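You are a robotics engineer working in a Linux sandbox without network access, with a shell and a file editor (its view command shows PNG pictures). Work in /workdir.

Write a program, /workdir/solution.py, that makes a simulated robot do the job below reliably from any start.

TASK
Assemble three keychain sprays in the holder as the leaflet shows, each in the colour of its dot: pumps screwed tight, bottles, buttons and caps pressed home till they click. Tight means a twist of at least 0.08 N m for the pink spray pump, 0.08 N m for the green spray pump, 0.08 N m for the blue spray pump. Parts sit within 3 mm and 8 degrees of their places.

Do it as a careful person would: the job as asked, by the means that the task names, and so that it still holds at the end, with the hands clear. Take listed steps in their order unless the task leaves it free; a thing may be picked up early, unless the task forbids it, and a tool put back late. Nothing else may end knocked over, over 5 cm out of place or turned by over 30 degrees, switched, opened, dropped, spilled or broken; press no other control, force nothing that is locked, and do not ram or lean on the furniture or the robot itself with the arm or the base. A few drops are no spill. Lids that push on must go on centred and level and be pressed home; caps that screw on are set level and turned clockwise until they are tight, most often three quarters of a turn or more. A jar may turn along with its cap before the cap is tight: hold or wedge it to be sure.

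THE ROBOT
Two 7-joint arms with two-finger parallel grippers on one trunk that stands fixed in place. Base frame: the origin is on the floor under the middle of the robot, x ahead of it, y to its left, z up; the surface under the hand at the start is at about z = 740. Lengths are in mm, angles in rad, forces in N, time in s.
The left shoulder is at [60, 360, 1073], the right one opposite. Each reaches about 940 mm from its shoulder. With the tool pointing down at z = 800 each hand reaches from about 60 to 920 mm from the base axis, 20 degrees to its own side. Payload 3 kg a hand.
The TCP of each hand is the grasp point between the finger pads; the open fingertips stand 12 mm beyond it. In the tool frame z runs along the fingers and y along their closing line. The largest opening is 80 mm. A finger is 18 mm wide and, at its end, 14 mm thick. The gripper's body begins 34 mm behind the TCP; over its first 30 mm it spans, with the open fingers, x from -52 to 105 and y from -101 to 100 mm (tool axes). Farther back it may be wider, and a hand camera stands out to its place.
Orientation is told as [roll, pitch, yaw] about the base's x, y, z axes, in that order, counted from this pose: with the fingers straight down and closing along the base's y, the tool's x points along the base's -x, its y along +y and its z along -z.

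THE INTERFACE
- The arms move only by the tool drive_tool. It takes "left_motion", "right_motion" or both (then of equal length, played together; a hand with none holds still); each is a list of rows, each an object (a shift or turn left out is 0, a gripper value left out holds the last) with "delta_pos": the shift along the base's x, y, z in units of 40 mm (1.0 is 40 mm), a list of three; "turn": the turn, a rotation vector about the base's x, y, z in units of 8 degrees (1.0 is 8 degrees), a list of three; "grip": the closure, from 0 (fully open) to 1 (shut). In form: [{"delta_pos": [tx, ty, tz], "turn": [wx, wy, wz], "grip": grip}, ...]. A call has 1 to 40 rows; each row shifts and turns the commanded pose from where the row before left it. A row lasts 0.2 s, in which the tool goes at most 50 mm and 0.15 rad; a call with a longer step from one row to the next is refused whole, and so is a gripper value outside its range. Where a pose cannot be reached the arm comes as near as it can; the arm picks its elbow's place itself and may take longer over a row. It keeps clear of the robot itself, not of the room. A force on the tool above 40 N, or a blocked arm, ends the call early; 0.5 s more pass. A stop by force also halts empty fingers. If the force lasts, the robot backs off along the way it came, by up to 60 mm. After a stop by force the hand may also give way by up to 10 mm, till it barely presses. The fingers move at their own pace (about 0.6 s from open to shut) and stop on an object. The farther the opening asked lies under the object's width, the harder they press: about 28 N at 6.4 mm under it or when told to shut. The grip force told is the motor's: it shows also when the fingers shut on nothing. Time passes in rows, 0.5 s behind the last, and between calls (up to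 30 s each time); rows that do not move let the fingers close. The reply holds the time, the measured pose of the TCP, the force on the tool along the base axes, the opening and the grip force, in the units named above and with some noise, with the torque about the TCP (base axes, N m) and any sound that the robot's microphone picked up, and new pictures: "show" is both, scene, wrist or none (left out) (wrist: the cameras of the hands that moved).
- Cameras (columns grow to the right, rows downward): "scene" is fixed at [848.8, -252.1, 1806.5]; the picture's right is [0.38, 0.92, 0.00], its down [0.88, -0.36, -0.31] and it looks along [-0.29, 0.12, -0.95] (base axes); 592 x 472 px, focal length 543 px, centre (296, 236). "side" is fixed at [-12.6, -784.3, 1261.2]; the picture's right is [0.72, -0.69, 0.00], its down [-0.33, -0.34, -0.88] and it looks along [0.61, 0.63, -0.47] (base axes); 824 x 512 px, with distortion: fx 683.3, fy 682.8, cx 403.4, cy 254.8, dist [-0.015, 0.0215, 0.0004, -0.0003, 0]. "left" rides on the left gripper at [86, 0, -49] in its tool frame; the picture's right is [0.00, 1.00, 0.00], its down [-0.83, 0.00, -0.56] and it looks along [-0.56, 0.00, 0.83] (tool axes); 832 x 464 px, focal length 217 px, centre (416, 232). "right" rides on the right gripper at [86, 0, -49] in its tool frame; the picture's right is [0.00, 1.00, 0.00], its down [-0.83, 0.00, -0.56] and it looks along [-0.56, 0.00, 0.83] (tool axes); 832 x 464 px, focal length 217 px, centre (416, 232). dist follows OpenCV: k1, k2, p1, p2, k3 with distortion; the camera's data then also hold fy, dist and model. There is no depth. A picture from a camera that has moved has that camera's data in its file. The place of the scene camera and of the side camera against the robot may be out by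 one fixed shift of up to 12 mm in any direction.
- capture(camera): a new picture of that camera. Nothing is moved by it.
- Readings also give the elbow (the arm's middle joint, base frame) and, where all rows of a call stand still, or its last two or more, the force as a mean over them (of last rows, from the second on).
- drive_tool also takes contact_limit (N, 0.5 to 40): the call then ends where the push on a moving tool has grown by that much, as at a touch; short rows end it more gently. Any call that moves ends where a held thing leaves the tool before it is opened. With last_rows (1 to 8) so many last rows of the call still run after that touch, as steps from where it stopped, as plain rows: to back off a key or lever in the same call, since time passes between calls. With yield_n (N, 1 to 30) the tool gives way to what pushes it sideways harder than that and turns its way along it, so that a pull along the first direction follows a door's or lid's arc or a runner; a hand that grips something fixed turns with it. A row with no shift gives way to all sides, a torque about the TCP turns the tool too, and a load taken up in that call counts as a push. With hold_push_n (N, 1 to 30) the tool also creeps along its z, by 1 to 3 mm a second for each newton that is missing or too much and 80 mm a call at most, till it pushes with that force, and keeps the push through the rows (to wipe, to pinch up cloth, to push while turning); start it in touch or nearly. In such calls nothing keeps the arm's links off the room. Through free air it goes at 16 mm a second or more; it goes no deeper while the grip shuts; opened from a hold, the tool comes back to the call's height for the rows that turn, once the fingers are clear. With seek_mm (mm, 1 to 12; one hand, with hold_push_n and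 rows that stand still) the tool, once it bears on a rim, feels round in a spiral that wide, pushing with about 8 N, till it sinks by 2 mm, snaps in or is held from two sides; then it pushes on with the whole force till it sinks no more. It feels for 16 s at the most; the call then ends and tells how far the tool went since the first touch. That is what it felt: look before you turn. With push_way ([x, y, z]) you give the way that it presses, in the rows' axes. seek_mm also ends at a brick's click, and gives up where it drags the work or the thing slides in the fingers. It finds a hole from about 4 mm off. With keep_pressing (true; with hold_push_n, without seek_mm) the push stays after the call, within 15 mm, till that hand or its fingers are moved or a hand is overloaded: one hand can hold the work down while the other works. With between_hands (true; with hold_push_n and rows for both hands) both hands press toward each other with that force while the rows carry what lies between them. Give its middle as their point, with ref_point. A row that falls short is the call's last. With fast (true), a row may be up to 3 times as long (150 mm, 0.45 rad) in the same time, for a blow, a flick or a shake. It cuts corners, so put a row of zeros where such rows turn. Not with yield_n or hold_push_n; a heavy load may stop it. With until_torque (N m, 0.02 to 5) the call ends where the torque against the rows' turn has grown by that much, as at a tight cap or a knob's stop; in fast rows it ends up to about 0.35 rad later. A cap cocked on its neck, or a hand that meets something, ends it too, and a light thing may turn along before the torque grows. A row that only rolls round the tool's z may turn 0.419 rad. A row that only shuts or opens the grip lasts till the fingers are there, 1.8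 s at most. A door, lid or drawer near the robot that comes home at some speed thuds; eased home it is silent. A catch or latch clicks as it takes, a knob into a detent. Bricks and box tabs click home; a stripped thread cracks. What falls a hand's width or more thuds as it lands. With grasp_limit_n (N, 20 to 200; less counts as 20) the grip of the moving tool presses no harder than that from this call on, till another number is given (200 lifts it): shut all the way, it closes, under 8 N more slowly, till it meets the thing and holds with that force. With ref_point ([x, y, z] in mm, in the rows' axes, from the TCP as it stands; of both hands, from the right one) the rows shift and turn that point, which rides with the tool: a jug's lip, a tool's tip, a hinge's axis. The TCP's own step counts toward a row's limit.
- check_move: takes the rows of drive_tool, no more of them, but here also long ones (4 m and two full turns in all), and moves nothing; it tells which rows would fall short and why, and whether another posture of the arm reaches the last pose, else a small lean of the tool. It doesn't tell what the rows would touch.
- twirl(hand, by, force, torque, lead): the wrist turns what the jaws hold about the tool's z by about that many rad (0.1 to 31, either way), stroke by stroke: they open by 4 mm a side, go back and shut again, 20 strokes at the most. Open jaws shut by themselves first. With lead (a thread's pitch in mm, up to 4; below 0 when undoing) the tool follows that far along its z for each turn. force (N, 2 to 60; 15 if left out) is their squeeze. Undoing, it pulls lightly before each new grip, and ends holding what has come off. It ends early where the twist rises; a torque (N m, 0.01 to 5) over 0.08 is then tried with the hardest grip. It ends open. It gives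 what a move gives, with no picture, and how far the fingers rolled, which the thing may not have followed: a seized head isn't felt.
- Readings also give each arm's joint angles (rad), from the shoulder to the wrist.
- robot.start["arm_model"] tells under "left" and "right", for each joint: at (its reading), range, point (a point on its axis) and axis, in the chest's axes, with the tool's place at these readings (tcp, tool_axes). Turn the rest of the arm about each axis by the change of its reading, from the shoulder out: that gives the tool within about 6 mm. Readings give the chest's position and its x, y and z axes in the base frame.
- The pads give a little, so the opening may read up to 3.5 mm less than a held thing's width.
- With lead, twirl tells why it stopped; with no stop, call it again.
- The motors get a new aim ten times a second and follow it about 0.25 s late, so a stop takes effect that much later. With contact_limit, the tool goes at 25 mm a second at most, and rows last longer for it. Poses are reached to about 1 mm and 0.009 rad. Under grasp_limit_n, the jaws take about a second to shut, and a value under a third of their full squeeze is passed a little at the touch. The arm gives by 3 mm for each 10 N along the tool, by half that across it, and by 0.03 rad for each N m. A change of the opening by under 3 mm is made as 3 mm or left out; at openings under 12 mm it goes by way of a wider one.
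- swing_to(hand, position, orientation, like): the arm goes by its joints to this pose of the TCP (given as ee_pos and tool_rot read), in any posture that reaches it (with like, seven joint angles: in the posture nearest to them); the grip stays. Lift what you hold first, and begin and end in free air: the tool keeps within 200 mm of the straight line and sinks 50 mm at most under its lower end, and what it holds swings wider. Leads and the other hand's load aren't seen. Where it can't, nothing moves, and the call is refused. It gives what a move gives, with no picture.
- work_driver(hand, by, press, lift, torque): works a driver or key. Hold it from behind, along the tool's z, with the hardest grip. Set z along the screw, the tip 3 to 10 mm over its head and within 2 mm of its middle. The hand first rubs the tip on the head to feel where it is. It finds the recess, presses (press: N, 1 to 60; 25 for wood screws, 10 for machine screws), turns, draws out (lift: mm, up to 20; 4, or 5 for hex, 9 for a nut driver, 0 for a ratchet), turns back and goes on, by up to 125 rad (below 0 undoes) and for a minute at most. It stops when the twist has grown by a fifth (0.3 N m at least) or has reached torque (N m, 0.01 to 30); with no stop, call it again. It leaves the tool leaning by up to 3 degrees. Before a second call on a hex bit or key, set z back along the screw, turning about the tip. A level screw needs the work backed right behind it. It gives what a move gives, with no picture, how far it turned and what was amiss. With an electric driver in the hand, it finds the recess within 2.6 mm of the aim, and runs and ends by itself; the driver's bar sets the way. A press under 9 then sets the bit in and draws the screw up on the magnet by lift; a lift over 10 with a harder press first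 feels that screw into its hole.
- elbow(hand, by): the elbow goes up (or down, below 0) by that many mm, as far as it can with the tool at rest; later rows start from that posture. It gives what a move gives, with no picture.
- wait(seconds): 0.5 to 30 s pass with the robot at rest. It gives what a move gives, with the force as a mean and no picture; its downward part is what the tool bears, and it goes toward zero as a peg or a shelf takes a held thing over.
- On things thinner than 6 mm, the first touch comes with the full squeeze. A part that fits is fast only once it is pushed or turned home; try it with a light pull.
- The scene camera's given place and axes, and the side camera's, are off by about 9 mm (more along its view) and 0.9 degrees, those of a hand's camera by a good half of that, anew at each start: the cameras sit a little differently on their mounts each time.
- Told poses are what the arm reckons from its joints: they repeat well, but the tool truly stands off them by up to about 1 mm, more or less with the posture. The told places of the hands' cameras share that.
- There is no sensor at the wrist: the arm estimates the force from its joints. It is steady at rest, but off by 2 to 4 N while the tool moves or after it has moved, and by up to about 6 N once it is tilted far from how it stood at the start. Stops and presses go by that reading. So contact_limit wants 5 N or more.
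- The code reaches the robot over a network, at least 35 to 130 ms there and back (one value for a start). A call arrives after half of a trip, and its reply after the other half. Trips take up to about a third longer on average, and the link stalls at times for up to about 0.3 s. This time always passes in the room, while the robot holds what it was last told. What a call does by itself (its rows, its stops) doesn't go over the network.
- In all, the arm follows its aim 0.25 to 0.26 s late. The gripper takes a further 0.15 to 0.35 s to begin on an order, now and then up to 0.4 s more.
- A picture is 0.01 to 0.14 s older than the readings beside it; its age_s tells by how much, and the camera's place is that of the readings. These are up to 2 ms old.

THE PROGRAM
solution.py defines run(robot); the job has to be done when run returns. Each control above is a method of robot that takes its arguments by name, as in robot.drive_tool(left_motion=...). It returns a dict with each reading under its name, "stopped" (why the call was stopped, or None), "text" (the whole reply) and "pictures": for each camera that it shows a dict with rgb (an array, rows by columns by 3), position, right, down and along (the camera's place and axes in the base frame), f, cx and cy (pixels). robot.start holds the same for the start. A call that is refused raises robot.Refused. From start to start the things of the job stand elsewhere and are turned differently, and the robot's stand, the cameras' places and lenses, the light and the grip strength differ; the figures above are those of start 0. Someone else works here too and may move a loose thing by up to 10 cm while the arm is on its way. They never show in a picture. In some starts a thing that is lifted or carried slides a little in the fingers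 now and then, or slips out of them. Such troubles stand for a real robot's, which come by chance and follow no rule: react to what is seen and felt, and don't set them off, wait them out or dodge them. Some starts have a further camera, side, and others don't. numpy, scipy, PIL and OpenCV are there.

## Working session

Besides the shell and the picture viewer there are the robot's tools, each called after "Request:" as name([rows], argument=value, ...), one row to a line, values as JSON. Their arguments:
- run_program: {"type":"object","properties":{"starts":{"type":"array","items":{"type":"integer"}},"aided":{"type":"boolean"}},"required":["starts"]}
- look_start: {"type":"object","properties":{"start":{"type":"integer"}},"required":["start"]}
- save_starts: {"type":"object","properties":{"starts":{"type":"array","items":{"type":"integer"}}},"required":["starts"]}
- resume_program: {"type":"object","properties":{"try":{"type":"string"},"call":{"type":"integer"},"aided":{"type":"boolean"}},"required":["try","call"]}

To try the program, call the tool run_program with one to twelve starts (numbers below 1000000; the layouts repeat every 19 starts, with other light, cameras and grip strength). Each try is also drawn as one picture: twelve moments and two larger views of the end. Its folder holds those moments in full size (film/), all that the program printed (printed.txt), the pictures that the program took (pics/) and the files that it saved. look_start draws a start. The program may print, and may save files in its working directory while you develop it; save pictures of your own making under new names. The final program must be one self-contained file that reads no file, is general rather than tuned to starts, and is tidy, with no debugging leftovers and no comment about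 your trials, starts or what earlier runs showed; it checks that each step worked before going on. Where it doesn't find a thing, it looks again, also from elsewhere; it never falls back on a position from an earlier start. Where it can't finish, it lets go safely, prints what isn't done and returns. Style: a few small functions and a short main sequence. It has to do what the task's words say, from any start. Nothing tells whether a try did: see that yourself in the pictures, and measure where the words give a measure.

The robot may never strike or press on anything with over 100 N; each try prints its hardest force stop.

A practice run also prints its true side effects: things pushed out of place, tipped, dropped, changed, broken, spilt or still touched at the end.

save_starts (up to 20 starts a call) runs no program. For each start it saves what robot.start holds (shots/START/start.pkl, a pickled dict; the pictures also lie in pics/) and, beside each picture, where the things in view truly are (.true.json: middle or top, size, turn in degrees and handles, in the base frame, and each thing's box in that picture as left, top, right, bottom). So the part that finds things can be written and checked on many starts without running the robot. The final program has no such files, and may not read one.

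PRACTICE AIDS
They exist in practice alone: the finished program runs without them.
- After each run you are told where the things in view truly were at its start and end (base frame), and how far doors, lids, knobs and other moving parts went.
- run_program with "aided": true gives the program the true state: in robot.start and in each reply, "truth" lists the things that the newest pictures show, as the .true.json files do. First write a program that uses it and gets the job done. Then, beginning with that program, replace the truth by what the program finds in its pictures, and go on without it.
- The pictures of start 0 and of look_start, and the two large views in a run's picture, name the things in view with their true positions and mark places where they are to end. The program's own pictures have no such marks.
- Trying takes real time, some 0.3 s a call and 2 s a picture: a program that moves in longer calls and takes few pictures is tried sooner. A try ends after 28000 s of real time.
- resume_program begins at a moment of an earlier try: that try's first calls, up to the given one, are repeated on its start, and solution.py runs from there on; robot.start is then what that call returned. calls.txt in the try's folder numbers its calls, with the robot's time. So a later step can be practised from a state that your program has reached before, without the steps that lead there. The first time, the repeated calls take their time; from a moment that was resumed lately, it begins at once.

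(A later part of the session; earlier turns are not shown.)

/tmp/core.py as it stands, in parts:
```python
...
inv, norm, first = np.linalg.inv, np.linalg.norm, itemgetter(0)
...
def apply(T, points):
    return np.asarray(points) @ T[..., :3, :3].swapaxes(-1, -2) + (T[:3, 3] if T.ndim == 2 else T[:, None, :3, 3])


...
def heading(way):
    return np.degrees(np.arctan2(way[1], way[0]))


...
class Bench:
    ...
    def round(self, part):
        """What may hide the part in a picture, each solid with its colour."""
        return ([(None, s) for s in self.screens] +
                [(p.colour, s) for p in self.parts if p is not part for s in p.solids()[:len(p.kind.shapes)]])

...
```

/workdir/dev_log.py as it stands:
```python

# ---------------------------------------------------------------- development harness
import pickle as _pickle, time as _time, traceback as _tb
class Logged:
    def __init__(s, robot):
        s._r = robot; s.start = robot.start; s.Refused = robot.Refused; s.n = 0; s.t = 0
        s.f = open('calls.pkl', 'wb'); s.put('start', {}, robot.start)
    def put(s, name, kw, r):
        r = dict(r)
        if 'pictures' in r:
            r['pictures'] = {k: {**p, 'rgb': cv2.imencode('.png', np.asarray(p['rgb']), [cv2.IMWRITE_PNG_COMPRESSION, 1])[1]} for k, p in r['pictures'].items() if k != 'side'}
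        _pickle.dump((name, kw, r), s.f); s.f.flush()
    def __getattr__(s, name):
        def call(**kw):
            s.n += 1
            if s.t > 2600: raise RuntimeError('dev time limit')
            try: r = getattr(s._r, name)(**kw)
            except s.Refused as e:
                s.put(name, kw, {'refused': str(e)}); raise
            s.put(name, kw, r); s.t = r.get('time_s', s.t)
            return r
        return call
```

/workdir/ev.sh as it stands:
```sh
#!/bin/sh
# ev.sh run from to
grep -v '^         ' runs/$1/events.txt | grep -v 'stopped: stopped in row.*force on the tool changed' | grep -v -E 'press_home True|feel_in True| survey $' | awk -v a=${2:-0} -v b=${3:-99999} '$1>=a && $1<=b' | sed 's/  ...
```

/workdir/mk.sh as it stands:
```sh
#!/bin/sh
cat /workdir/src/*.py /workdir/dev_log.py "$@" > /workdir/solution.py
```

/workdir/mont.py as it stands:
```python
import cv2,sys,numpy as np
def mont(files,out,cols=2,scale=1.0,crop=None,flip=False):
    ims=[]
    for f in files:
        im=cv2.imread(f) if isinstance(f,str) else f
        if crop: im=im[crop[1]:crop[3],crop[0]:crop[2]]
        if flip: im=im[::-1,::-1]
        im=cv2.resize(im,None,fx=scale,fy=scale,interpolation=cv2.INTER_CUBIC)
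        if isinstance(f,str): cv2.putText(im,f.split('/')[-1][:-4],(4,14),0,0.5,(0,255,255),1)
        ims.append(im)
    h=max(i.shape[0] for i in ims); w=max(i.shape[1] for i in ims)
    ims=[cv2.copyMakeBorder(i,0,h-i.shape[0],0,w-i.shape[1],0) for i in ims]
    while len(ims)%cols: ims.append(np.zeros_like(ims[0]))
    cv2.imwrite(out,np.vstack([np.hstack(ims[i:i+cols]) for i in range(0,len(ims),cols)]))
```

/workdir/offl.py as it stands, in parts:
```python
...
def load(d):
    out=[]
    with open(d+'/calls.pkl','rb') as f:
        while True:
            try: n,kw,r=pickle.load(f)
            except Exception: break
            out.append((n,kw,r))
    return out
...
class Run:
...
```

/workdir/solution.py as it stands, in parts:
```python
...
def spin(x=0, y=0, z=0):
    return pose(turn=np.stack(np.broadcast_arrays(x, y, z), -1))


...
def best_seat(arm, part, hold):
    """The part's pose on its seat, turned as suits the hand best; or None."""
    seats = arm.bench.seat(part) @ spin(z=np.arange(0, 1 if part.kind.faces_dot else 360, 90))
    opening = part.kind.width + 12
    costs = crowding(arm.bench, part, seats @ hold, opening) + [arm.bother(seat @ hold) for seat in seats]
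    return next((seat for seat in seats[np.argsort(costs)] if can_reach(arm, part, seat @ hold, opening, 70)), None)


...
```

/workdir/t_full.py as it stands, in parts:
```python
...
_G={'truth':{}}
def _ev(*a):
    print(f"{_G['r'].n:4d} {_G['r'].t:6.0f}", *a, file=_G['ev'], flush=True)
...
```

```bash
cd /workdir && cat > t76.py <<'EOF'
from offl import *
# when does the tracked holder move by more than 1.5 mm?
for d in sorted(glob.glob('runs/02[456]_*')):
    L={}
    with open(d+'/looks.pkl','rb') as f:
        while True:
            try: l=pickle.load(f)
            except Exception: break
            L[l['n']]=l
    ns=[n for n in L if L[n]['white'] is not None]; out=[]
    for k in range(2,len(ns)):
        a,b=L[ns[k-1]],L[ns[k]]
        e=max(norm(apply(b['holder'],(0,y,0))-apply(a['holder'],(0,y,0))) for y in (-80,80))
        if e>1.6: out.append(f"{ns[k-2]}-{ns[k-1]} {a['part']} {a['tags'][0]} {e:.1f}")
    z=L[ns[-1]]; e=max(norm(apply(z['holder'],(0,y,0))-apply(z['origin'],(0,y,0))) for y in (-80,80))
    if out or e>2: print(d[5:],int(d.split('start')[1])%19,round(e,1),out)
EOF
python t76.py; sh ev.sh 026_start169 100 200 | uniq | cut -c1-170
```

```text
024_start114 0 6.6 ['156-164 pink bumper check_seat 6.8']
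024_start115 1 8.1 ['151-159 pink bumper check_seat 7.1', '168-175 green bumper put_on 2.0']
024_start118 4 0.8 ['195-202 green bumper put_on 2.2']
024_start129 15 0.3 ['147-154 pink bumper put_on 1.8', '154-162 pink bumper check_seat 1.8', '245-249 pink bottle view_from 3.2']
024_start130 16 11.5 ['149-157 pink bumper check_seat 3.7', '177-185 green bumper check_seat 8.0']
024_start131 17 4.7 ['252-259 pink bumper put_on 3.4', '259-267 pink bumper check_seat 3.1']
024_start150 17 5.5 ['172-179 pink bumper put_on 3.5', '179-187 pink bumper check_seat 4.1']
025_start133 0 0.7 ['206-214 pink bumper check_seat 1.6']
025_start135 2 0.6 ['639-648 pink button put_on 2.2']
025_start136 3 1.6 ['122-128 pink bumper check_seat 2.3', '137-144 green bumper put_on 2.4', '160-168 blue bumper put_on 3.1', '208-212 pink bottle view_from 2.7']
025_start140 7 4.6 ['427-429 blue bottle check_seat 4.2', '440-447 pink collar put_on 2.3']
025_start149 16 0.9 ['165-174 green bumper put_on 2.0', '191-198 blue bumper put_on 2.8']
026_start143 10 31.8 ['997-999 None view_from 32.4']
026_start146 13 3.1 ['102-110 pink bumper check_seat 3.4', '119-126 green bumper put_on 1.6']
026_start147 14 0.2 ['168-175 blue bumper put_on 2.2']
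026_start167 15 0.7 ['171-178 green bumper put_on 2.0']
026_start169 17 2.9 ['135-142 pink bumper put_on 3.2']
 109 198 take green button right move cost 4.4 w 12.3 
 114 206 lower green button over -0.6 F [-0.5 -0.3 4.1] 
 118 210 set_down right 
 132 232 inspect pink bumper left err [-0.2 -0.2 0.2] tilt 0/0 
 132 232 orient pink bumper True views 2 err [-0.2 -0.2 0.2] tilt 0/0 
 140 245 take pink bumper left fit cost 0.2 w 38.7 
 142 247 measure_hold pink bumper left slide 1.3 d(tool) [0.0 0.0 0.0] [0.0 0.0 0.0] err [-0.9 -0.2 0.2] tilt 0/0 
 145 251 lower pink bumper over 6.4 F [0.2 0.9 0.3] 
 149 256 fit_part DONE pink bumper err [-1.0 0.2 0.2] tilt 0/0 
 155 265 inspect green bumper left err [-0.1 -0.4 -0.5] tilt 19/19 
 155 265 orient green bumper True views 2 err [-0.1 -0.4 -0.5] tilt 19/19 
 164 280 take green bumper left fit cost 0.5 w 38.7 
 167 284 measure_hold green bumper left slide 0.4 d(tool) [0.0 0.0 0.0] [0.0 0.0 0.0] err [-0.1 -1.1 -0.5] tilt 0/0 
 170 289 lower green bumper over 0.0 F [0.4 -0.3 0.2] 
 173 291 fit_part DONE green bumper err [0.8 -0.3 0.2] tilt 0/0 
 180 302 inspect blue bumper left err [-0.4 -0.5 0.4] tilt 16/16 
 180 302 orient blue bumper True views 2 err [-0.4 -0.5 0.4] tilt 16/16 
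 188 315 take blue bumper left fit cost 0.4 w 38.7 
 191 320 measure_hold blue bumper left slide 0.8 d(tool) [0.0 0.0 0.0] [0.0 0.0 0.0] err [0.4 0.6 -0.2] tilt 0/1 
 194 325 lower blue bumper over 0.5 F [0.1 0.6 -0.2] 
 197 327 fit_part DONE blue bumper err [0.0 -0.6 0.2] tilt 0/0 
```

```bash
cd /workdir && cat > t77.py <<'EOF'
from offl import *
def show(run,a,b):
    R=Run(run); print('==',run)
    for l in open(R.d+'/events.txt'):
        if l[:4].strip().isdigit() and a-3<=int(l.split()[0])<=b: print('  ',l.rstrip()[:150])
    T={}
    for n in range(b+1):
        name,kw,r=R.C[n]
        for t in r.get('truth',[]): T[t['name']]=t
        if n>=a and 'left_ee_pos' in r:
            h=R.L[a]['arm']; t=T.get(R.L[a]['part'].split()[0]+' bottle bumper')
            print(n,name,{k:v for k,v in kw.items() if 'motion' not in k and k not in('position','orientation','like')},np.round(r[h+'_ee_pos'],1),np.round(np.degrees(r[h+'_tool_rot']),1),r[h+'_contact_force'],'|',t['centre'],t['yaw'],t['tilt'])
    l=R.L[a]; print('seat',apply(l['holder'],(0,l['dots'][l['part'].split()[0]][1],2)),heading(l['holder'][:3,0]),'bias',l['bias'][:3,3])
for x in sys.argv[1:]:
    r,a,b=x.split(':'); show(r,int(a),int(b))
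EOF
python t77.py 024_start114:156:164 024_start130:177:185 024_start150:172:187 026_start146:102:110
```

```text
== 024_start114
    154    252 take pink bumper left fit cost 0.2 w 39.0
    156    254 measure_hold pink bumper left slide 0.6 d(tool) [0.0 0.0 0.0] [0.0 0.0 0.0] err [0.1 1.4 -0.5] tilt 0/0
    159    256       stopped: stopped in row 5 (left hand): the force on the tool changed by as much
    159    258 lower pink bumper over 6.3 F [-1.9 -0.2 1.5]
    161    277 feel_in True [-7.4 1.8 -0.4]
    164    279 fit_part DONE pink bumper err [0.8 0.1 -0.2] tilt 0/0
157 swing_to {'hand': 'left'} [641.4  36.6 804.6] [ -0.1  -0.1 -90.2] [-0.6, -0.5, 0.3] | [642.0, 35.0, 790.0] -90.0 0
158 drive_tool {'contact_limit': 6} [642.1  37.  796.2] [ -0.1  -0.1 -89.8] [-1.6, -0.9, 0.8] | [642.0, 35.0, 781.0] -90.0 0
159 drive_tool {'contact_limit': 6} [641.2  37.1 790.2] [ -0.1  -0.1 -89.8] [-1.9, -0.2, 1.5] | [641.0, 36.0, 776.0] -90.0 0
160 drive_tool {'hold_push_n': 8, 'push_way': [0, 0, -1]} [641.4  37.2 789.1] [  0.4   0.1 -90. ] [-2.5, 3.5, 4.7] | [641.0, 36.0, 774.0] -90.0 0
161 drive_tool {'hold_push_n': 8, 'seek_mm': 4} [634.2  38.6 783.5] [ -0.1   0.1 -88.9] [2.8, -7.3, 4.7] | [634.0, 37.0, 769.0] -89.0 0
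162 drive_tool {'grasp_limit_n': 200} [634.1  38.6 783.4] [ -0.1   0.1 -88.9] [0.9, -2.6, -0.5] | [634.0, 37.0, 769.0] -89.0 0
163 drive_tool {} [632.9  42.2 829.7] [ -0.1   0.1 -88.9] [-1.7, 0.6, -0.5] | [634.0, 37.0, 769.0] -89.0 0
seat [641.69  36.32 768.8 ] -0.017573983413681188 bias [-0.01 -0.07 -0.23]
== 024_start130
    177    290 measure_hold green bumper left slide 1.2 d(tool) [0.0 0.0 0.0] [0.0 0.0 0.0] err [-0.4 -0.5 -1.4] tilt 0/2
    180    292       stopped: stopped in row 6 (left hand): the force on the tool changed by as much
    180    294 lower green bumper over 5.7 F [1.9 1.5 3.8]
    182    313 feel_in True [-5.2 4.5 -1.0]
    185    316 fit_part DONE green bumper err [-0.3 -0.4 -0.1] tilt 0/0
178 swing_to {'hand': 'left'} [589.6 105.9 803.8] [  0.1   0.  -88.9] [0.6, 0.5, 1.9] | [590.0, 106.0, 791.0] -89.0 1
179 drive_tool {'contact_limit': 6} [589.3 105.7 793.7] [  0.1   0.1 -88.9] [2.6, 2.1, 2.7] | [589.0, 106.0, 781.0] -89.0 1
180 drive_tool {'contact_limit': 6} [590.1 105.3 788.3] [  0.1   0.  -88.9] [1.9, 1.5, 3.8] | [590.0, 106.0, 776.0] -89.0 1
181 drive_tool {'hold_push_n': 8, 'push_way': [0, 0, -1]} [589.2 104.8 787.4] [  0.2   0.  -89. ] [0.3, 2.3, 7.5] | [589.0, 105.0, 775.0] -89.0 2
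182 drive_tool {'hold_push_n': 8, 'seek_mm': 4} [584.3 110.1 781.6] [ -0.6  -0.6 -87.2] [-2.3, -4.8, 9.4] | [584.0, 110.0, 769.0] -87.0 0
183 drive_tool {'grasp_limit_n': 200} [584.2 110.  781.7] [ -0.6  -0.6 -87.2] [1.2, -0.3, 2.5] | [584.0, 110.0, 769.0] -87.0 0
184 drive_tool {} [584.3 112.5 827.6] [ -0.2  -0.2 -86.6] [3.9, 0.8, 0.3] | [584.0, 110.0, 769.0] -87.0 0
seat [588.64 105.5  768.89] 1.1397571557312733 bias [-0.74  0.06 -0.36]
== 024_start150
    169    291 inspect pink bumper left err [-0.3 0.3 -0.5] tilt 0/0
    169    291 orient pink bumper True views 2 err [-0.3 0.3 -0.5] tilt 0/0
    177    302 take pink bumper left fit cost 0.2 w 38.7
    179    304 measure_hold pink bumper left slide 0.3 d(tool) [0.0 0.0 0.0] [0.0 0.0 0.0] err [-0.4 0.9 -0.6] tilt 0/0
    182    306       stopped: stopped in row 5 (left hand): the force on the tool changed by as much
    182    307 lower pink bumper over 7.2 F [-0.6 -0.6 0.6]
    184    309       stopped: stopped in row 3 (left hand): it sank and bears again, or is held from
    184    312 feel_in True [-0.2 0.8 0.1]
    187    314 fit_part DONE pink bumper err [-0.3 0.2 -0.5] tilt 0/0
173 drive_tool {} [566.7  78.9 805.4] [  0.3  -0.1 -98.1] [0.6, -0.3, 0.2] | [567.0, 78.0, 759.0] 172.0 0
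174 drive_tool {'contact_limit': 7} [567.4  79.5 772.3] [ -0.1   0.  -97.8] [0.5, -1.5, 0.3] | [567.0, 78.0, 759.0] 172.0 0
175 drive_tool {'grasp_limit_n': 200} [567.4  79.5 772.5] [ -0.1  -0.1 -97.8] [1.3, -2.5, 0.3] | [568.0, 78.0, 759.0] 172.0 0
176 drive_tool {} [566.7  79.7 785.8] [ -0.1   0.  -97.8] [1.6, -0.7, -0.2] | [567.0, 79.0, 772.0] 172.0 0
177 drive_tool {'contact_limit': 7} [566.6  79.8 836.3] [ -0.1  -0.1 -97.8] [1.7, -1.0, -1.2] | [567.0, 78.0, 823.0] 172.0 0
178 swing_to {'hand': 'left'} [691.5  86.7 826.2] [  0.   -0.1 -90.1] [-1.0, -1.9, 1.2] | [692.0, 85.0, 813.0] 180.0 0
180 swing_to {'hand': 'left'} [694.7  87.2 802.8] [  0.1  -0.1 -90.7] [-0.6, -0.8, 0.9] | [695.0, 86.0, 789.0] 179.0 0
181 drive_tool {'contact_limit': 6} [694.8  87.5 794.5] [  0.1   0.3 -91.2] [0.7, -0.5, 0.6] | [695.0, 86.0, 781.0] 179.0 1
182 drive_tool {'contact_limit': 6} [694.8  87.  789.5] [  0.   -0.1 -90.7] [-0.6, -0.6, 0.6] | [695.0, 86.0, 776.0] 179.0 0
183 drive_tool {'hold_push_n': 8, 'push_way': [0, 0, -1]} [695.2  87.3 789. ] [  0.2  -0.2 -90.6] [-4.4, 1.2, 8.1] | [696.0, 86.0, 775.0] 180.0 1
184 drive_tool {'hold_push_n': 8, 'seek_mm': 4} [694.7  87.9 782.4] [ -0.6   0.  -90.7] [0.0, 1.0, 2.2] | [695.0, 86.0, 769.0] 179.0 0
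185 drive_tool {'grasp_limit_n': 200} [694.7  87.9 782.4] [ -0.6   0.  -90.7] [0.0, 0.3, 1.3] | [695.0, 86.0, 769.0] 180.0 0
186 drive_tool {} [694.5  87.8 832. ] [ -0.7   0.  -90.7] [0.7, -1.4, -1.9] | [695.0, 86.0, 769.0] 180.0 0
seat [691.49  85.77 768.46] 0.009461411165883669 bias [ 0.06 -0.64  0.23]
== 026_start146
     99    171 take pink bumper left fit cost 0.2 w 38.8
    102    175 measure_hold pink bumper left slide 2.3 d(tool) [0.0 0.0 0.0] [0.0 0.0 0.0] err [-0.5 2.0 -0.7] tilt 0/0
    105    177       stopped: stopped in row 4 (left hand): the force on the tool changed by as much
    105    178 lower pink bumper over 7.8 F [0.4 2.4 -1.3]
    107    180       stopped: stopped in row 3 (left hand): it sank and bears again, or is held from
    107    186 feel_in True [0.6 0.8 -0.0]
    110    188 fit_part DONE pink bumper err [1.2 -1.2 -0.6] tilt 0/0
103 swing_to {'hand': 'left'} [542.6  85.9 803.1] [ -0.1   0.1 -90.2] [-0.3, 3.1, -0.4] | [543.0, 84.0, 790.0] -90.0 0
104 drive_tool {'contact_limit': 6} [542.5  86.1 794.4] [  0.1  -0.1 -89.9] [0.2, 2.3, -1.7] | [542.0, 84.0, 781.0] -90.0 0
105 drive_tool {'contact_limit': 6} [542.5  86.  790.2] [  0.1  -0.1 -89.9] [0.4, 2.4, -1.3] | [543.0, 84.0, 777.0] -90.0 0
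106 drive_tool {'hold_push_n': 8, 'push_way': [0, 0, -1]} [542.6  86.2 789.9] [  0.2  -0.2 -89.9] [-1.7, 6.5, 7.9] | [543.0, 84.0, 777.0] -90.0 0
107 drive_tool {'hold_push_n': 8, 'seek_mm': 4} [543.   86.6 782.4] [  0.5  -0.1 -90.3] [-0.6, 0.9, 1.6] | [543.0, 85.0, 769.0] -90.0 0
108 drive_tool {'grasp_limit_n': 200} [543.   86.6 782.4] [  0.5  -0.1 -90.3] [-0.6, 0.9, 0.2] | [543.0, 85.0, 769.0] -90.0 0
109 drive_tool {} [542.3  86.5 832. ] [  0.5  -0.1 -90.3] [-0.4, 0.2, -0.4] | [543.0, 85.0, 769.0] -90.0 0
seat [541.43  86.11 768.4 ] -0.010936883373029962 bias [-0.81  0.29  0.02]
```

```bash
cd /workdir && python - <<'EOF'
import cv2,json,numpy as np
a=cv2.imread('start0/pics/000_scene.png'); a=cv2.resize(a,None,fx=2,fy=2,interpolation=cv2.INTER_CUBIC); cv2.imwrite('/tmp/v.png',a)
j=json.load(open('shots/189/pics/000_scene.true.json'))
print(type(j), j.keys() if isinstance(j,dict) else len(j))
x=j if isinstance(j,list) else list(j.values())[0]
print(x[0] if isinstance(x,list) else x); print([t['name'] for t in (x if isinstance(x,list) else [])])
EOF
cat > t78.py <<'EOF'
from offl import *
R=Run(sys.argv[1]); last=None
for n in range(1,190):
    for t in R.C[n][2].get('truth',[]):
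        if t['name']=='green key ring collar' and t['centre']!=last: last=t['centre']; print(n,last)
EOF
python t78.py 024_start150; python t78.py 026_start169; sh ev.sh 024_start150 30 170 | uniq | grep -v '^         ' | cut -c1-140
```

```text
<class 'dict'> dict_keys(['time_s', 'things'])
0.0
[]
1 [593.0, 211.0, 762.0]
148 [596.0, 211.0, 762.0]
1 [593.0, 211.0, 762.0]
107 [594.0, 211.0, 762.0]
 40 74 inspect pink bumper left err [0.9 0.1 -1.6] tilt 18/19 
 51 94 take pink bumper left move cost 3.7 w 49.3 
 56 102 lower pink bumper over 2.3 F [0.6 -1.1 -0.4] 
 58 104 set_down left 
 66 116 inspect blue bottle left err [0.8 0.7 -2.5] tilt 97/96 
 66 116 TROUBLE there is no way to take the blue bottle
 105 190 inspect blue pump right err [0.9 0.6 -0.5] tilt 90/90 
 119 214 take blue pump right move cost 2.7 w 29.0 
 123 221 lower blue pump over -0.3 F [0.4 -0.4 1.6] 
 127 225 set_down right 
 140 248 inspect green button right err [0.7 0.9 -0.0] tilt 0/0 yaw -0/-177.0 
 151 266 take green button right move cost 4.7 w 12.0 
 157 275 lower green button over -0.9 F [-1.4 -2.5 2.9] 
 161 279 set_down right 
 169 291 inspect pink bumper left err [-0.3 0.3 -0.5] tilt 0/0 
 169 291 orient pink bumper True views 2 err [-0.3 0.3 -0.5] tilt 0/0 
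```

View /tmp/v.png

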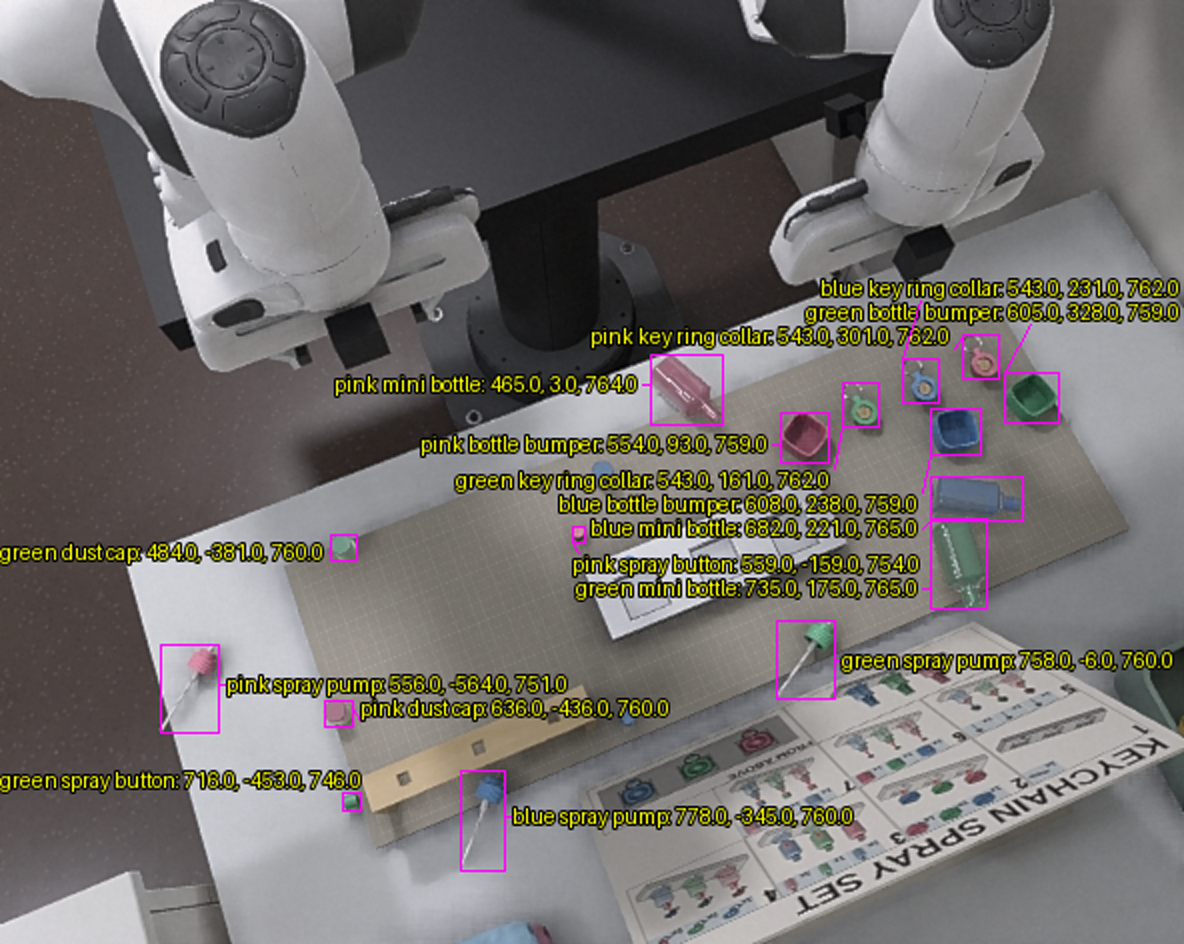

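```bash
cd /workdir && python -c "
import pickle;s=pickle.load(open('shots/189/start.pkl','rb'));print(s['left_ee_pos'],s['right_ee_pos'])" && cat > t_inj2.py <<'EOF'
# practice only: put collars and buttons on with a wrong bearing, to exercise turn_to_dot
_mh3=measure_hold; _done=set(); _run3=run
def measure_hold(arm,v):
    r=_mh3(arm,v); p=arm.part
    if _G['inject'] and p.kind.faces_dot and str(p) not in _done and _sys._getframe(1).f_code.co_name=='put_on':
        _done.add(str(p)); e=_G['rng'].choice([50,80,100,125,150,180])*(1 if _G['rng'].random()<0.5 else -1)
        for e in (e,-e):
            if best_seat(arm,p,spin(z=e)@arm.hold) is not None:
                arm.hold=spin(z=e)@arm.hold; _ev('INJECT',p,e); break
    return r
def run(robot):
    x=np.array(robot.start['left_ee_pos'])
    _G['inject']=norm(x-START189)>0.5; _G['rng']=np.random.default_rng(int(abs(x).sum()*10))
    _run3(robot)
EOF
python - <<'EOF'
import pickle
s=pickle.load(open('/workdir/shots/189/start.pkl','rb'))
open('/workdir/t_inj2.py','a').write(f"START189={[float(v) for v in s['left_ee_pos']]}\n")
EOF
./mk.sh t_full.py t_inj2.py && python -c "import ast;ast.parse(open('solution.py').read())" && cp -r src src_029
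```

```text
[552.3, -15.8, 1038.3] [504.5, -436.0, 1026.9]
```

Request:
run_program(starts=[189,400,403,406,409,411,413,416], aided=true)

```text
start 189: the program ran to its end; ended at 1648 s after 932 calls; force stops 0; side effects: none; picture: runs/030_start189/film.png
truly, at the start (base frame, mm): pink bottle bumper middle [556.0, -15.0, 759.0], turned -38.0 degrees; pink key ring collar middle [543.0, 301.0, 762.0], turned -180.0 degrees; green bottle bumper middle [544.0, 59.0, 759.0], turned -21.0 degrees; green key ring collar middle [543.0, 161.0, 762.0], turned -180.0 degrees; blue bottle bumper middle [512.0, -112.0, 759.0], turned 175.0 degrees; blue key ring collar middle [543.0, 231.0, 762.0], turned -180.0 degrees; pink mini bottle middle [485.0, 69.0, 765.0], turned -4.0 degrees; pink spray pump middle [747.0, -509.0, 752.0], turned 132.0 degrees; pink spray button middle [677.0, -363.0, 754.0], turned 148.0 degrees; pink dust cap middle [566.0, -200.0, 760.0], turned 82.0 degrees; green mini bottle middle [731.0, 40.0, 765.0], turned 115.0 degrees; green spray pump middle [744.0, -208.0, 760.0], turned -93.0 degrees; green spray button middle [668.0, -414.0, 754.0], turned 149.0 degrees; green dust cap middle [736.0, -153.0, 760.0], turned 95.0 degrees; blue mini bottle middle [477.0, 203.0, 765.0], turned 164.0 degrees; blue spray pump middle [544.0, -285.0, 760.0], turned 173.0 degrees
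truly, at the end (base frame, mm): pink bottle bumper middle [641.0, 36.0, 769.0], turned -90.0 degrees; pink key ring collar middle [630.0, 35.0, 830.0], turned -179.0 degrees; green bottle bumper middle [641.0, -44.0, 769.0], turned 1.0 degrees; green key ring collar middle [629.0, -45.0, 830.0], turned -179.0 degrees; blue bottle bumper middle [641.0, -124.0, 769.0], turned -179.0 degrees; blue key ring collar middle [630.0, -124.0, 830.0], turned -178.0 degrees; pink mini bottle middle [641.0, 36.0, 802.0], turned 90.0 degrees; pink spray pump middle [641.0, 36.0, 814.0], turned 6.0 degrees; pink spray button middle [641.0, 36.0, 861.0], turned -88.0 degrees; pink dust cap middle [641.0, 36.0, 860.0], turned 85.0 degrees; green mini bottle middle [641.0, -44.0, 802.0], turned -179.0 degrees; green spray pump middle [641.0, -44.0, 814.0], turned -89.0 degrees; green spray button middle [641.0, -44.0, 861.0], turned -89.0 degrees; green dust cap middle [641.0, -44.0, 860.0], turned 95.0 degrees; blue mini bottle middle [641.0, -124.0, 802.0], turned -179.0 degrees; blue spray pump middle [641.0, -124.0, 814.0], turned -90.0 degrees
Trouble: the pink pump is not where it was
Trouble: the pink collar slipped out of the hand
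Trouble: the blue button slipped out of the hand
calls 932 t 1648.2

start 400: the program ran to its end; ended at 1603 s after 954 calls; force stops 0; side effects: none; picture: runs/030_start400/film.png
truly, at the start (base frame, mm): pink bottle bumper middle [699.0, 248.0, 759.0], turned 5.0 degrees; pink key ring collar middle [493.0, 301.0, 762.0], turned -180.0 degrees; green bottle bumper middle [611.0, 170.0, 759.0], turned 74.0 degrees; green key ring collar middle [493.0, 161.0, 762.0], turned -180.0 degrees; blue bottle bumper middle [497.0, -107.0, 759.0], turned -64.0 degrees; blue key ring collar middle [493.0, 231.0, 762.0], turned -180.0 degrees; pink mini bottle middle [595.0, 342.0, 765.0], turned 82.0 degrees; pink spray pump middle [433.0, -252.0, 760.0], turned 147.0 degrees; pink spray button middle [652.0, -146.0, 754.0], turned -46.0 degrees; pink dust cap middle [606.0, -257.0, 760.0], turned 151.0 degrees; green mini bottle middle [453.0, 385.0, 757.0], turned 86.0 degrees; green spray pump middle [684.0, -2.0, 760.0], turned 19.0 degrees; green spray button middle [447.0, -430.0, 754.0], turned -158.0 degrees; green dust cap middle [514.0, 15.0, 760.0], turned 93.0 degrees; blue mini bottle middle [529.0, 352.0, 765.0], turned 102.0 degrees; blue spray pump middle [528.0, -263.0, 760.0], turned 26.0 degrees
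truly, at the end (base frame, mm): pink bottle bumper middle [591.0, 37.0, 769.0], turned 0.0 degrees; pink key ring collar middle [579.0, 37.0, 830.0], turned -177.0 degrees; green bottle bumper middle [592.0, -44.0, 769.0], turned 0.0 degrees; green key ring collar middle [580.0, -44.0, 830.0], turned -180.0 degrees; blue bottle bumper middle [591.0, -124.0, 769.0], turned -91.0 degrees; blue key ring collar middle [579.0, -123.0, 830.0], turned 178.0 degrees; pink mini bottle middle [591.0, 37.0, 802.0], turned 90.0 degrees; pink spray pump middle [591.0, 37.0, 814.0], turned -88.0 degrees; pink spray button middle [591.0, 37.0, 861.0], turned -90.0 degrees; pink dust cap middle [591.0, 37.0, 860.0], turned 174.0 degrees; green mini bottle middle [592.0, -44.0, 802.0], turned -91.0 degrees; green spray pump middle [592.0, -44.0, 814.0], turned -87.0 degrees; green spray button middle [592.0, -44.0, 861.0], turned -89.0 degrees; green dust cap middle [592.0, -44.0, 860.0], turned -176.0 degrees; blue mini bottle middle [591.0, -124.0, 802.0], turned 179.0 degrees; blue spray pump middle [591.0, -124.0, 814.0], turned -93.0 degrees
calls 954 t 1603.0

start 403: the program ran to its end; ended at 1805 s after 1055 calls; force stops 0; side effects: none; picture: runs/030_start403/film.png
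truly, at the start (base frame, mm): pink bottle bumper middle [464.0, 511.0, 758.0], turned -178.0 degrees; pink key ring collar middle [443.0, 451.0, 762.0], turned 180.0 degrees; green bottle bumper middle [630.0, 373.0, 759.0], turned -89.0 degrees; green key ring collar middle [443.0, 311.0, 762.0], turned -180.0 degrees; blue bottle bumper middle [640.0, 293.0, 759.0], turned -100.0 degrees; blue key ring collar middle [443.0, 381.0, 762.0], turned 180.0 degrees; pink mini bottle middle [358.0, 404.0, 761.0], turned -180.0 degrees; pink spray pump middle [634.0, -297.0, 760.0], turned 74.0 degrees; pink spray button middle [376.0, 31.0, 754.0], turned -47.0 degrees; pink dust cap middle [468.0, -321.0, 751.0], turned -10.0 degrees; green mini bottle middle [403.0, 497.0, 765.0], turned -39.0 degrees; green spray pump middle [428.0, -127.0, 760.0], turned 154.0 degrees; green spray button middle [639.0, -31.0, 754.0], turned 52.0 degrees; green dust cap middle [528.0, -129.0, 760.0], turned -40.0 degrees; blue mini bottle middle [617.0, 220.0, 765.0], turned -116.0 degrees; blue spray pump middle [465.0, -2.0, 764.0], turned 161.0 degrees
truly, at the end (base frame, mm): pink bottle bumper middle [541.0, 186.0, 769.0], turned -180.0 degrees; pink key ring collar middle [529.0, 186.0, 830.0], turned -179.0 degrees; green bottle bumper middle [541.0, 106.0, 769.0], turned -89.0 degrees; green key ring collar middle [528.0, 106.0, 829.0], turned -180.0 degrees; blue bottle bumper middle [541.0, 26.0, 769.0], turned -91.0 degrees; blue key ring collar middle [530.0, 26.0, 830.0], turned 179.0 degrees; pink mini bottle middle [541.0, 186.0, 802.0], turned 91.0 degrees; pink spray pump middle [541.0, 186.0, 814.0], turned -73.0 degrees; pink spray button middle [541.0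, 186.0, 861.0], turned -87.0 degrees; pink dust cap middle [541.0, 186.0, 860.0], turned -136.0 degrees; green mini bottle middle [541.0, 106.0, 802.0], turned -180.0 degrees; green spray pump middle [541.0, 106.0, 814.0], turned -90.0 degrees; green dust cap middle [541.0, 106.0, 860.0], turned -41.0 degrees; blue mini bottle middle [541.0, 26.0, 802.0], turned 179.0 degrees; blue spray pump middle [541.0, 26.0, 814.0], turned 86.0 degrees; blue spray button middle [541.0, 26.0, 861.0], turned -90.0 degrees
calls 1055 t 1805.3

start 406: the program ran to its end; ended at 1678 s after 951 calls; force stops 0; side effects: none; picture: runs/030_start406/film.png
truly, at the start (base frame, mm): pink bottle bumper middle [505.0, 35.0, 759.0], turned -149.0 degrees; pink key ring collar middle [493.0, 301.0, 762.0], turned -180.0 degrees; green bottle bumper middle [674.0, 6.0, 759.0], turned 86.0 degrees; green key ring collar middle [493.0, 161.0, 762.0], turned -180.0 degrees; blue bottle bumper middle [439.0, 48.0, 759.0], turned -93.0 degrees; blue key ring collar middle [493.0, 231.0, 762.0], turned -180.0 degrees; pink mini bottle middle [513.0, 99.0, 765.0], turned 19.0 degrees; pink spray pump middle [636.0, -228.0, 760.0], turned 128.0 degrees; pink spray button middle [452.0, -2.0, 754.0], turned 48.0 degrees; pink dust cap middle [697.0, -191.0, 760.0], turned -12.0 degrees; green mini bottle middle [686.0, 96.0, 765.0], turned -13.0 degrees; green spray pump middle [500.0, -22.0, 760.0], turned 129.0 degrees; green spray button middle [476.0, -195.0, 754.0], turned -119.0 degrees; green dust cap middle [515.0, -381.0, 760.0], turned -80.0 degrees; blue mini bottle middle [561.0, 199.0, 765.0], turned -93.0 degrees; blue spray pump middle [677.0, -143.0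, 760.0], turned 54.0 degrees
truly, at the end (base frame, mm): pink bottle bumper middle [591.0, 37.0, 769.0], turned -180.0 degrees; pink key ring collar middle [578.0, 37.0, 829.0], turned -180.0 degrees; green bottle bumper middle [591.0, -43.0, 769.0], turned 91.0 degrees; green key ring collar middle [579.0, -42.0, 830.0], turned 178.0 degrees; blue bottle bumper middle [591.0, -124.0, 769.0], turned -89.0 degrees; blue key ring collar middle [580.0, -124.0, 830.0], turned -179.0 degrees; pink mini bottle middle [591.0, 37.0, 802.0], turned 90.0 degrees; pink spray pump middle [591.0, 37.0, 814.0], turned -90.0 degrees; pink spray button middle [591.0, 37.0, 861.0], turned -89.0 degrees; pink dust cap middle [591.0, 37.0, 860.0], turned -5.0 degrees; green mini bottle middle [591.0, -43.0, 802.0], turned -179.0 degrees; green spray pump middle [591.0, -43.0, 814.0], turned -85.0 degrees; green spray button middle [591.0, -43.0, 861.0], turned -89.0 degrees; green dust cap middle [591.0, -43.0, 860.0], turned -78.0 degrees; blue mini bottle middle [591.0, -124.0, 802.0], turned -179.0 degrees; blue spray pump middle [591.0, -124.0, 814.0], turned -89.0 degrees
Trouble: the pink cap slipped out of the hand
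calls 951 t 1677.8

start 409: the program ran to its end; ended at 2021 s after 1182 calls; force stops 0; side effects: none; picture: runs/030_start409/film.png
truly, at the start (base frame, mm): pink bottle bumper middle [568.0, 30.0, 759.0], turned 30.0 degrees; pink key ring collar middle [593.0, 351.0, 762.0], turned 180.0 degrees; green bottle bumper middle [713.0, 387.0, 759.0], turned 52.0 degrees; green key ring collar middle [593.0, 211.0, 762.0], turned -180.0 degrees; blue bottle bumper middle [706.0, 272.0, 759.0], turned 56.0 degrees; blue key ring collar middle [593.0, 281.0, 762.0], turned 180.0 degrees; pink mini bottle middle [782.0, 403.0, 765.0], turned 94.0 degrees; pink spray pump middle [517.0, -232.0, 751.0], turned 161.0 degrees; pink spray button middle [622.0, -107.0, 754.0], turned -89.0 degrees; pink dust cap middle [740.0, -168.0, 760.0], turned -108.0 degrees; green mini bottle middle [800.0, 3.0, 765.0], turned -93.0 degrees; green spray pump middle [598.0, -51.0, 760.0], turned 61.0 degrees; green spray button middle [605.0, -378.0, 754.0], turned 134.0 degrees; green dust cap middle [688.0, -356.0, 760.0], turned -159.0 degrees; blue mini bottle middle [548.0, 162.0, 765.0], turned 171.0 degrees; blue spray pump middle [772.0, -102.0, 760.0], turned -66.0 degrees
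truly, at the end (base frame, mm): pink bottle bumper middle [691.0, 86.0, 769.0], turned 90.0 degrees; pink key ring collar middle [679.0, 86.0, 830.0], turned 180.0 degrees; green bottle bumper middle [691.0, 6.0, 769.0], turned 0.0 degrees; green key ring collar middle [679.0, 6.0, 830.0], turned -178.0 degrees; blue bottle bumper middle [691.0, -74.0, 769.0], turned 91.0 degrees; blue key ring collar middle [679.0, -73.0, 830.0], turned -179.0 degrees; pink mini bottle middle [691.0, 86.0, 802.0], turned 90.0 degrees; pink spray pump middle [691.0, 86.0, 814.0], turned -23.0 degrees; pink spray button middle [691.0, 86.0, 861.0], turned -90.0 degrees; pink dust cap middle [691.0, 86.0, 860.0], turned 129.0 degrees; green mini bottle middle [691.0, 6.0, 802.0], turned -180.0 degrees; green spray pump middle [691.0, 6.0, 814.0], turned -93.0 degrees; green spray button middle [691.0, 6.0, 861.0], turned -90.0 degrees; green dust cap middle [691.0, 6.0, 860.0], turned -158.0 degrees; blue mini bottle middle [691.0, -74.0, 802.0], turned -179.0 degrees; blue spray pump middle [691.0, -74.0, 814.0], turned -90.0 degrees
Trouble: there is no way to take the green bottle
Trouble: the blue bottle has been moved
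calls 1182 t 2020.9

start 411: the program ran to its end; ended at 2602 s after 1470 calls; force stops 0; side effects: none; picture: runs/030_start411/film.png
truly, at the start (base frame, mm): pink bottle bumper middle [547.0, 420.0, 756.0], turned 95.0 degrees; pink key ring collar middle [543.0, 351.0, 762.0], turned -180.0 degrees; green bottle bumper middle [552.0, 120.0, 759.0], turned -33.0 degrees; green key ring collar middle [543.0, 211.0, 762.0], turned -180.0 degrees; blue bottle bumper middle [719.0, -14.0, 759.0], turned 79.0 degrees; blue key ring collar middle [543.0, 281.0, 762.0], turned -180.0 degrees; pink mini bottle middle [710.0, 276.0, 765.0], turned -49.0 degrees; pink spray pump middle [652.0, -419.0, 751.0], turned -92.0 degrees; pink spray button middle [451.0, -375.0, 746.0], turned -138.0 degrees; pink dust cap middle [485.0, 84.0, 760.0], turned -44.0 degrees; green mini bottle middle [620.0, 366.0, 765.0], turned -51.0 degrees; green spray pump middle [560.0, 37.0, 760.0], turned 138.0 degrees; green spray button middle [665.0, -160.0, 754.0], turned -126.0 degrees; green dust cap middle [567.0, -235.0, 760.0], turned -84.0 degrees; blue mini bottle middle [774.0, 382.0, 763.0], turned 0.0 degrees; blue spray pump middle [600.0, -150.0, 760.0], turned 102.0 degrees
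truly, at the end (base frame, mm): pink bottle bumper middle [642.0, 87.0, 769.0], turned 90.0 degrees; pink key ring collar middle [630.0, 87.0, 829.0], turned 180.0 degrees; green bottle bumper middle [641.0, 6.0, 769.0], turned 0.0 degrees; green key ring collar middle [630.0, 6.0, 830.0], turned 179.0 degrees; blue bottle bumper middle [641.0, -74.0, 769.0], turned 1.0 degrees; blue key ring collar middle [629.0, -73.0, 830.0], turned -179.0 degrees; pink mini bottle middle [642.0, 87.0, 802.0], turned 90.0 degrees; pink spray pump middle [642.0, 87.0, 814.0], turned 33.0 degrees; pink spray button middle [642.0, 87.0, 861.0], turned -161.0 degrees; pink dust cap middle [485.0, 84.0, 760.0], turned -44.0 degrees; green mini bottle middle [641.0, 6.0, 802.0], turned -180.0 degrees; green spray pump middle [641.0, 6.0, 814.0], turned 90.0 degrees; green spray button middle [665.0, -160.0, 754.0], turned -126.0 degrees; green dust cap middle [567.0, -235.0, 760.0], turned -84.0 degrees; blue mini bottle middle [641.0, -74.0, 802.0], turned -180.0 degrees; blue spray pump middle [641.0, -74.0, 814.0], turned -92.0 degrees
Trouble: the blue button slipped out of the hand
Trouble: the blue collar does not show in the hand
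Trouble: the blue collar cannot be brought to its seat
Trouble: the left hand met something
Trouble: the left hand met something
Trouble: the left hand met something
Trouble: the left hand met something
Trouble: the left hand met something
Trouble: the left hand met something
Trouble: the left hand met something
Trouble: the left hand met something
Trouble: the left hand met something
Trouble: the left hand met something
Trouble: the left hand met something
Trouble: the pink button does not go on
ive([{'grip': 1 - opening / 80}], grasp_limit_n=squeeze)
    ~~~~~~~~~~^^^^^^^^^^^^^^^^^^^^^^^^^^^^^^^^^^^^^^^^^^^^^^^^^^^^^
  File "solution.py", line 488, in drive
    return self.call('drive_tool', **{f'{self.name}_motion': rows}, **options)
           ~~~~~~~~~^^^^^^^^^^^^^^^^^^^^^^^^^^^^^^^^^^^^^^^^^^^^^^^^^^^^^^^^^^
  File "solution.py", line 475, in call
    reply = getattr(self.robot, control)(**arguments)
  File "solution.py", line 1804, in call
    if s.t > 2600: raise RuntimeError('dev time limit')
                   ^^^^^^^^^^^^^^^^^^^^^^^^^^^^^^^^^^^^
RuntimeError: dev time limit

calls 1471 t 2601.7

start 413: the program ran to its end; ended at 1498 s after 886 calls; force stops 0; side effects: none; picture: runs/030_start413/film.png
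truly, at the start (base frame, mm): pink bottle bumper middle [465.0, 40.0, 757.0], turned -162.0 degrees; pink key ring collar middle [543.0, 351.0, 762.0], turned 180.0 degrees; green bottle bumper middle [561.0, 75.0, 759.0], turned -9.0 degrees; green key ring collar middle [543.0, 211.0, 762.0], turned -180.0 degrees; blue bottle bumper middle [740.0, 113.0, 759.0], turned 24.0 degrees; blue key ring collar middle [543.0, 281.0, 762.0], turned -180.0 degrees; pink mini bottle middle [481.0, 393.0, 765.0], turned 165.0 degrees; pink spray pump middle [532.0, -104.0, 760.0], turned 114.0 degrees; pink spray button middle [493.0, -150.0, 754.0], turned 108.0 degrees; pink dust cap middle [776.0, -314.0, 752.0], turned 137.0 degrees; green mini bottle middle [655.0, 414.0, 764.0], turned 90.0 degrees; green spray pump middle [570.0, -197.0, 760.0], turned 14.0 degrees; green spray button middle [615.0, -304.0, 754.0], turned 61.0 degrees; green dust cap middle [690.0, -376.0, 760.0], turned -159.0 degrees; blue mini bottle middle [565.0, 420.0, 762.0], turned 91.0 degrees; blue spray pump middle [478.0, -266.0, 752.0], turned -37.0 degrees
truly, at the end (base frame, mm): pink bottle bumper middle [641.0, 86.0, 769.0], turned -91.0 degrees; pink key ring collar middle [629.0, 87.0, 830.0], turned -179.0 degrees; green bottle bumper middle [641.0, 6.0, 769.0], turned 0.0 degrees; green key ring collar middle [630.0, 6.0, 830.0], turned -180.0 degrees; blue bottle bumper middle [641.0, -74.0, 769.0], turned 0.0 degrees; blue key ring collar middle [629.0, -74.0, 830.0], turned -180.0 degrees; pink mini bottle middle [641.0, 86.0, 802.0], turned 89.0 degrees; pink spray pump middle [641.0, 86.0, 814.0], turned -88.0 degrees; pink spray button middle [641.0, 86.0, 861.0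], turned -90.0 degrees; pink dust cap middle [641.0, 86.0, 860.0], turned 136.0 degrees; green mini bottle middle [641.0, 6.0, 802.0], turned 90.0 degrees; green spray pump middle [641.0, 6.0, 814.0], turned -96.0 degrees; green spray button middle [641.0, 6.0, 861.0], turned -89.0 degrees; green dust cap middle [641.0, 6.0, 860.0], turned 111.0 degrees; blue mini bottle middle [641.0, -74.0, 802.0], turned -180.0 degrees; blue spray pump middle [641.0, -74.0, 814.0], turned -87.0 degrees
calls 886 t 1497.6

start 416: the program ran to its end; ended at 1731 s after 986 calls; force stops 0; side effects: none; picture: runs/030_start416/film.png
truly, at the start (base frame, mm): pink bottle bumper middle [823.0, 265.0, 757.0], turned 174.0 degrees; pink key ring collar middle [593.0, 351.0, 762.0], turned -180.0 degrees; green bottle bumper middle [520.0, 176.0, 758.0], turned 123.0 degrees; green key ring collar middle [593.0, 211.0, 762.0], turned -180.0 degrees; blue bottle bumper middle [515.0, 279.0, 757.0], turned 109.0 degrees; blue key ring collar middle [593.0, 281.0, 762.0], turned -180.0 degrees; pink mini bottle middle [675.0, 191.0, 765.0], turned -32.0 degrees; pink spray pump middle [561.0, -82.0, 760.0], turned 92.0 degrees; pink spray button middle [592.0, -235.0, 754.0], turned -87.0 degrees; pink dust cap middle [638.0, -234.0, 760.0], turned 6.0 degrees; green mini bottle middle [725.0, 338.0, 765.0], turned 73.0 degrees; green spray pump middle [761.0, 121.0, 760.0], turned 160.0 degrees; green spray button middle [776.0, -157.0, 754.0], turned -177.0 degrees; green dust cap middle [749.0, -12.0, 760.0], turned 165.0 degrees; blue mini bottle middle [835.0, 341.0, 761.0], turned 0.0 degrees; blue spray pump middle [740.0, -324.0, 760.0], turned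 -175.0 degrees
truly, at the end (base frame, mm): pink bottle bumper middle [691.0, 86.0, 769.0], turned 179.0 degrees; pink key ring collar middle [680.0, 86.0, 830.0], turned 178.0 degrees; green bottle bumper middle [692.0, 6.0, 769.0], turned 89.0 degrees; green key ring collar middle [681.0, 6.0, 830.0], turned 178.0 degrees; blue bottle bumper middle [692.0, -74.0, 769.0], turned 180.0 degrees; blue key ring collar middle [681.0, -75.0, 830.0], turned -178.0 degrees; pink mini bottle middle [691.0, 86.0, 802.0], turned 88.0 degrees; pink spray pump middle [691.0, 86.0, 814.0], turned -89.0 degrees; pink spray button middle [691.0, 86.0, 861.0], turned -91.0 degrees; pink dust cap middle [691.0, 86.0, 860.0], turned 6.0 degrees; green mini bottle middle [692.0, 6.0, 802.0], turned 179.0 degrees; green spray pump middle [692.0, 6.0, 814.0], turned 91.0 degrees; green spray button middle [692.0, 6.0, 861.0], turned -89.0 degrees; green dust cap middle [692.0, 6.0, 860.0], turned 166.0 degrees; blue mini bottle middle [692.0, -74.0, 802.0], turned 180.0 degrees; blue spray pump middle [692.0, -74.0, 814.0], turned -93.0 degrees
Trouble: the fingers missed the blue pump
calls 986 t 1731.0
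```

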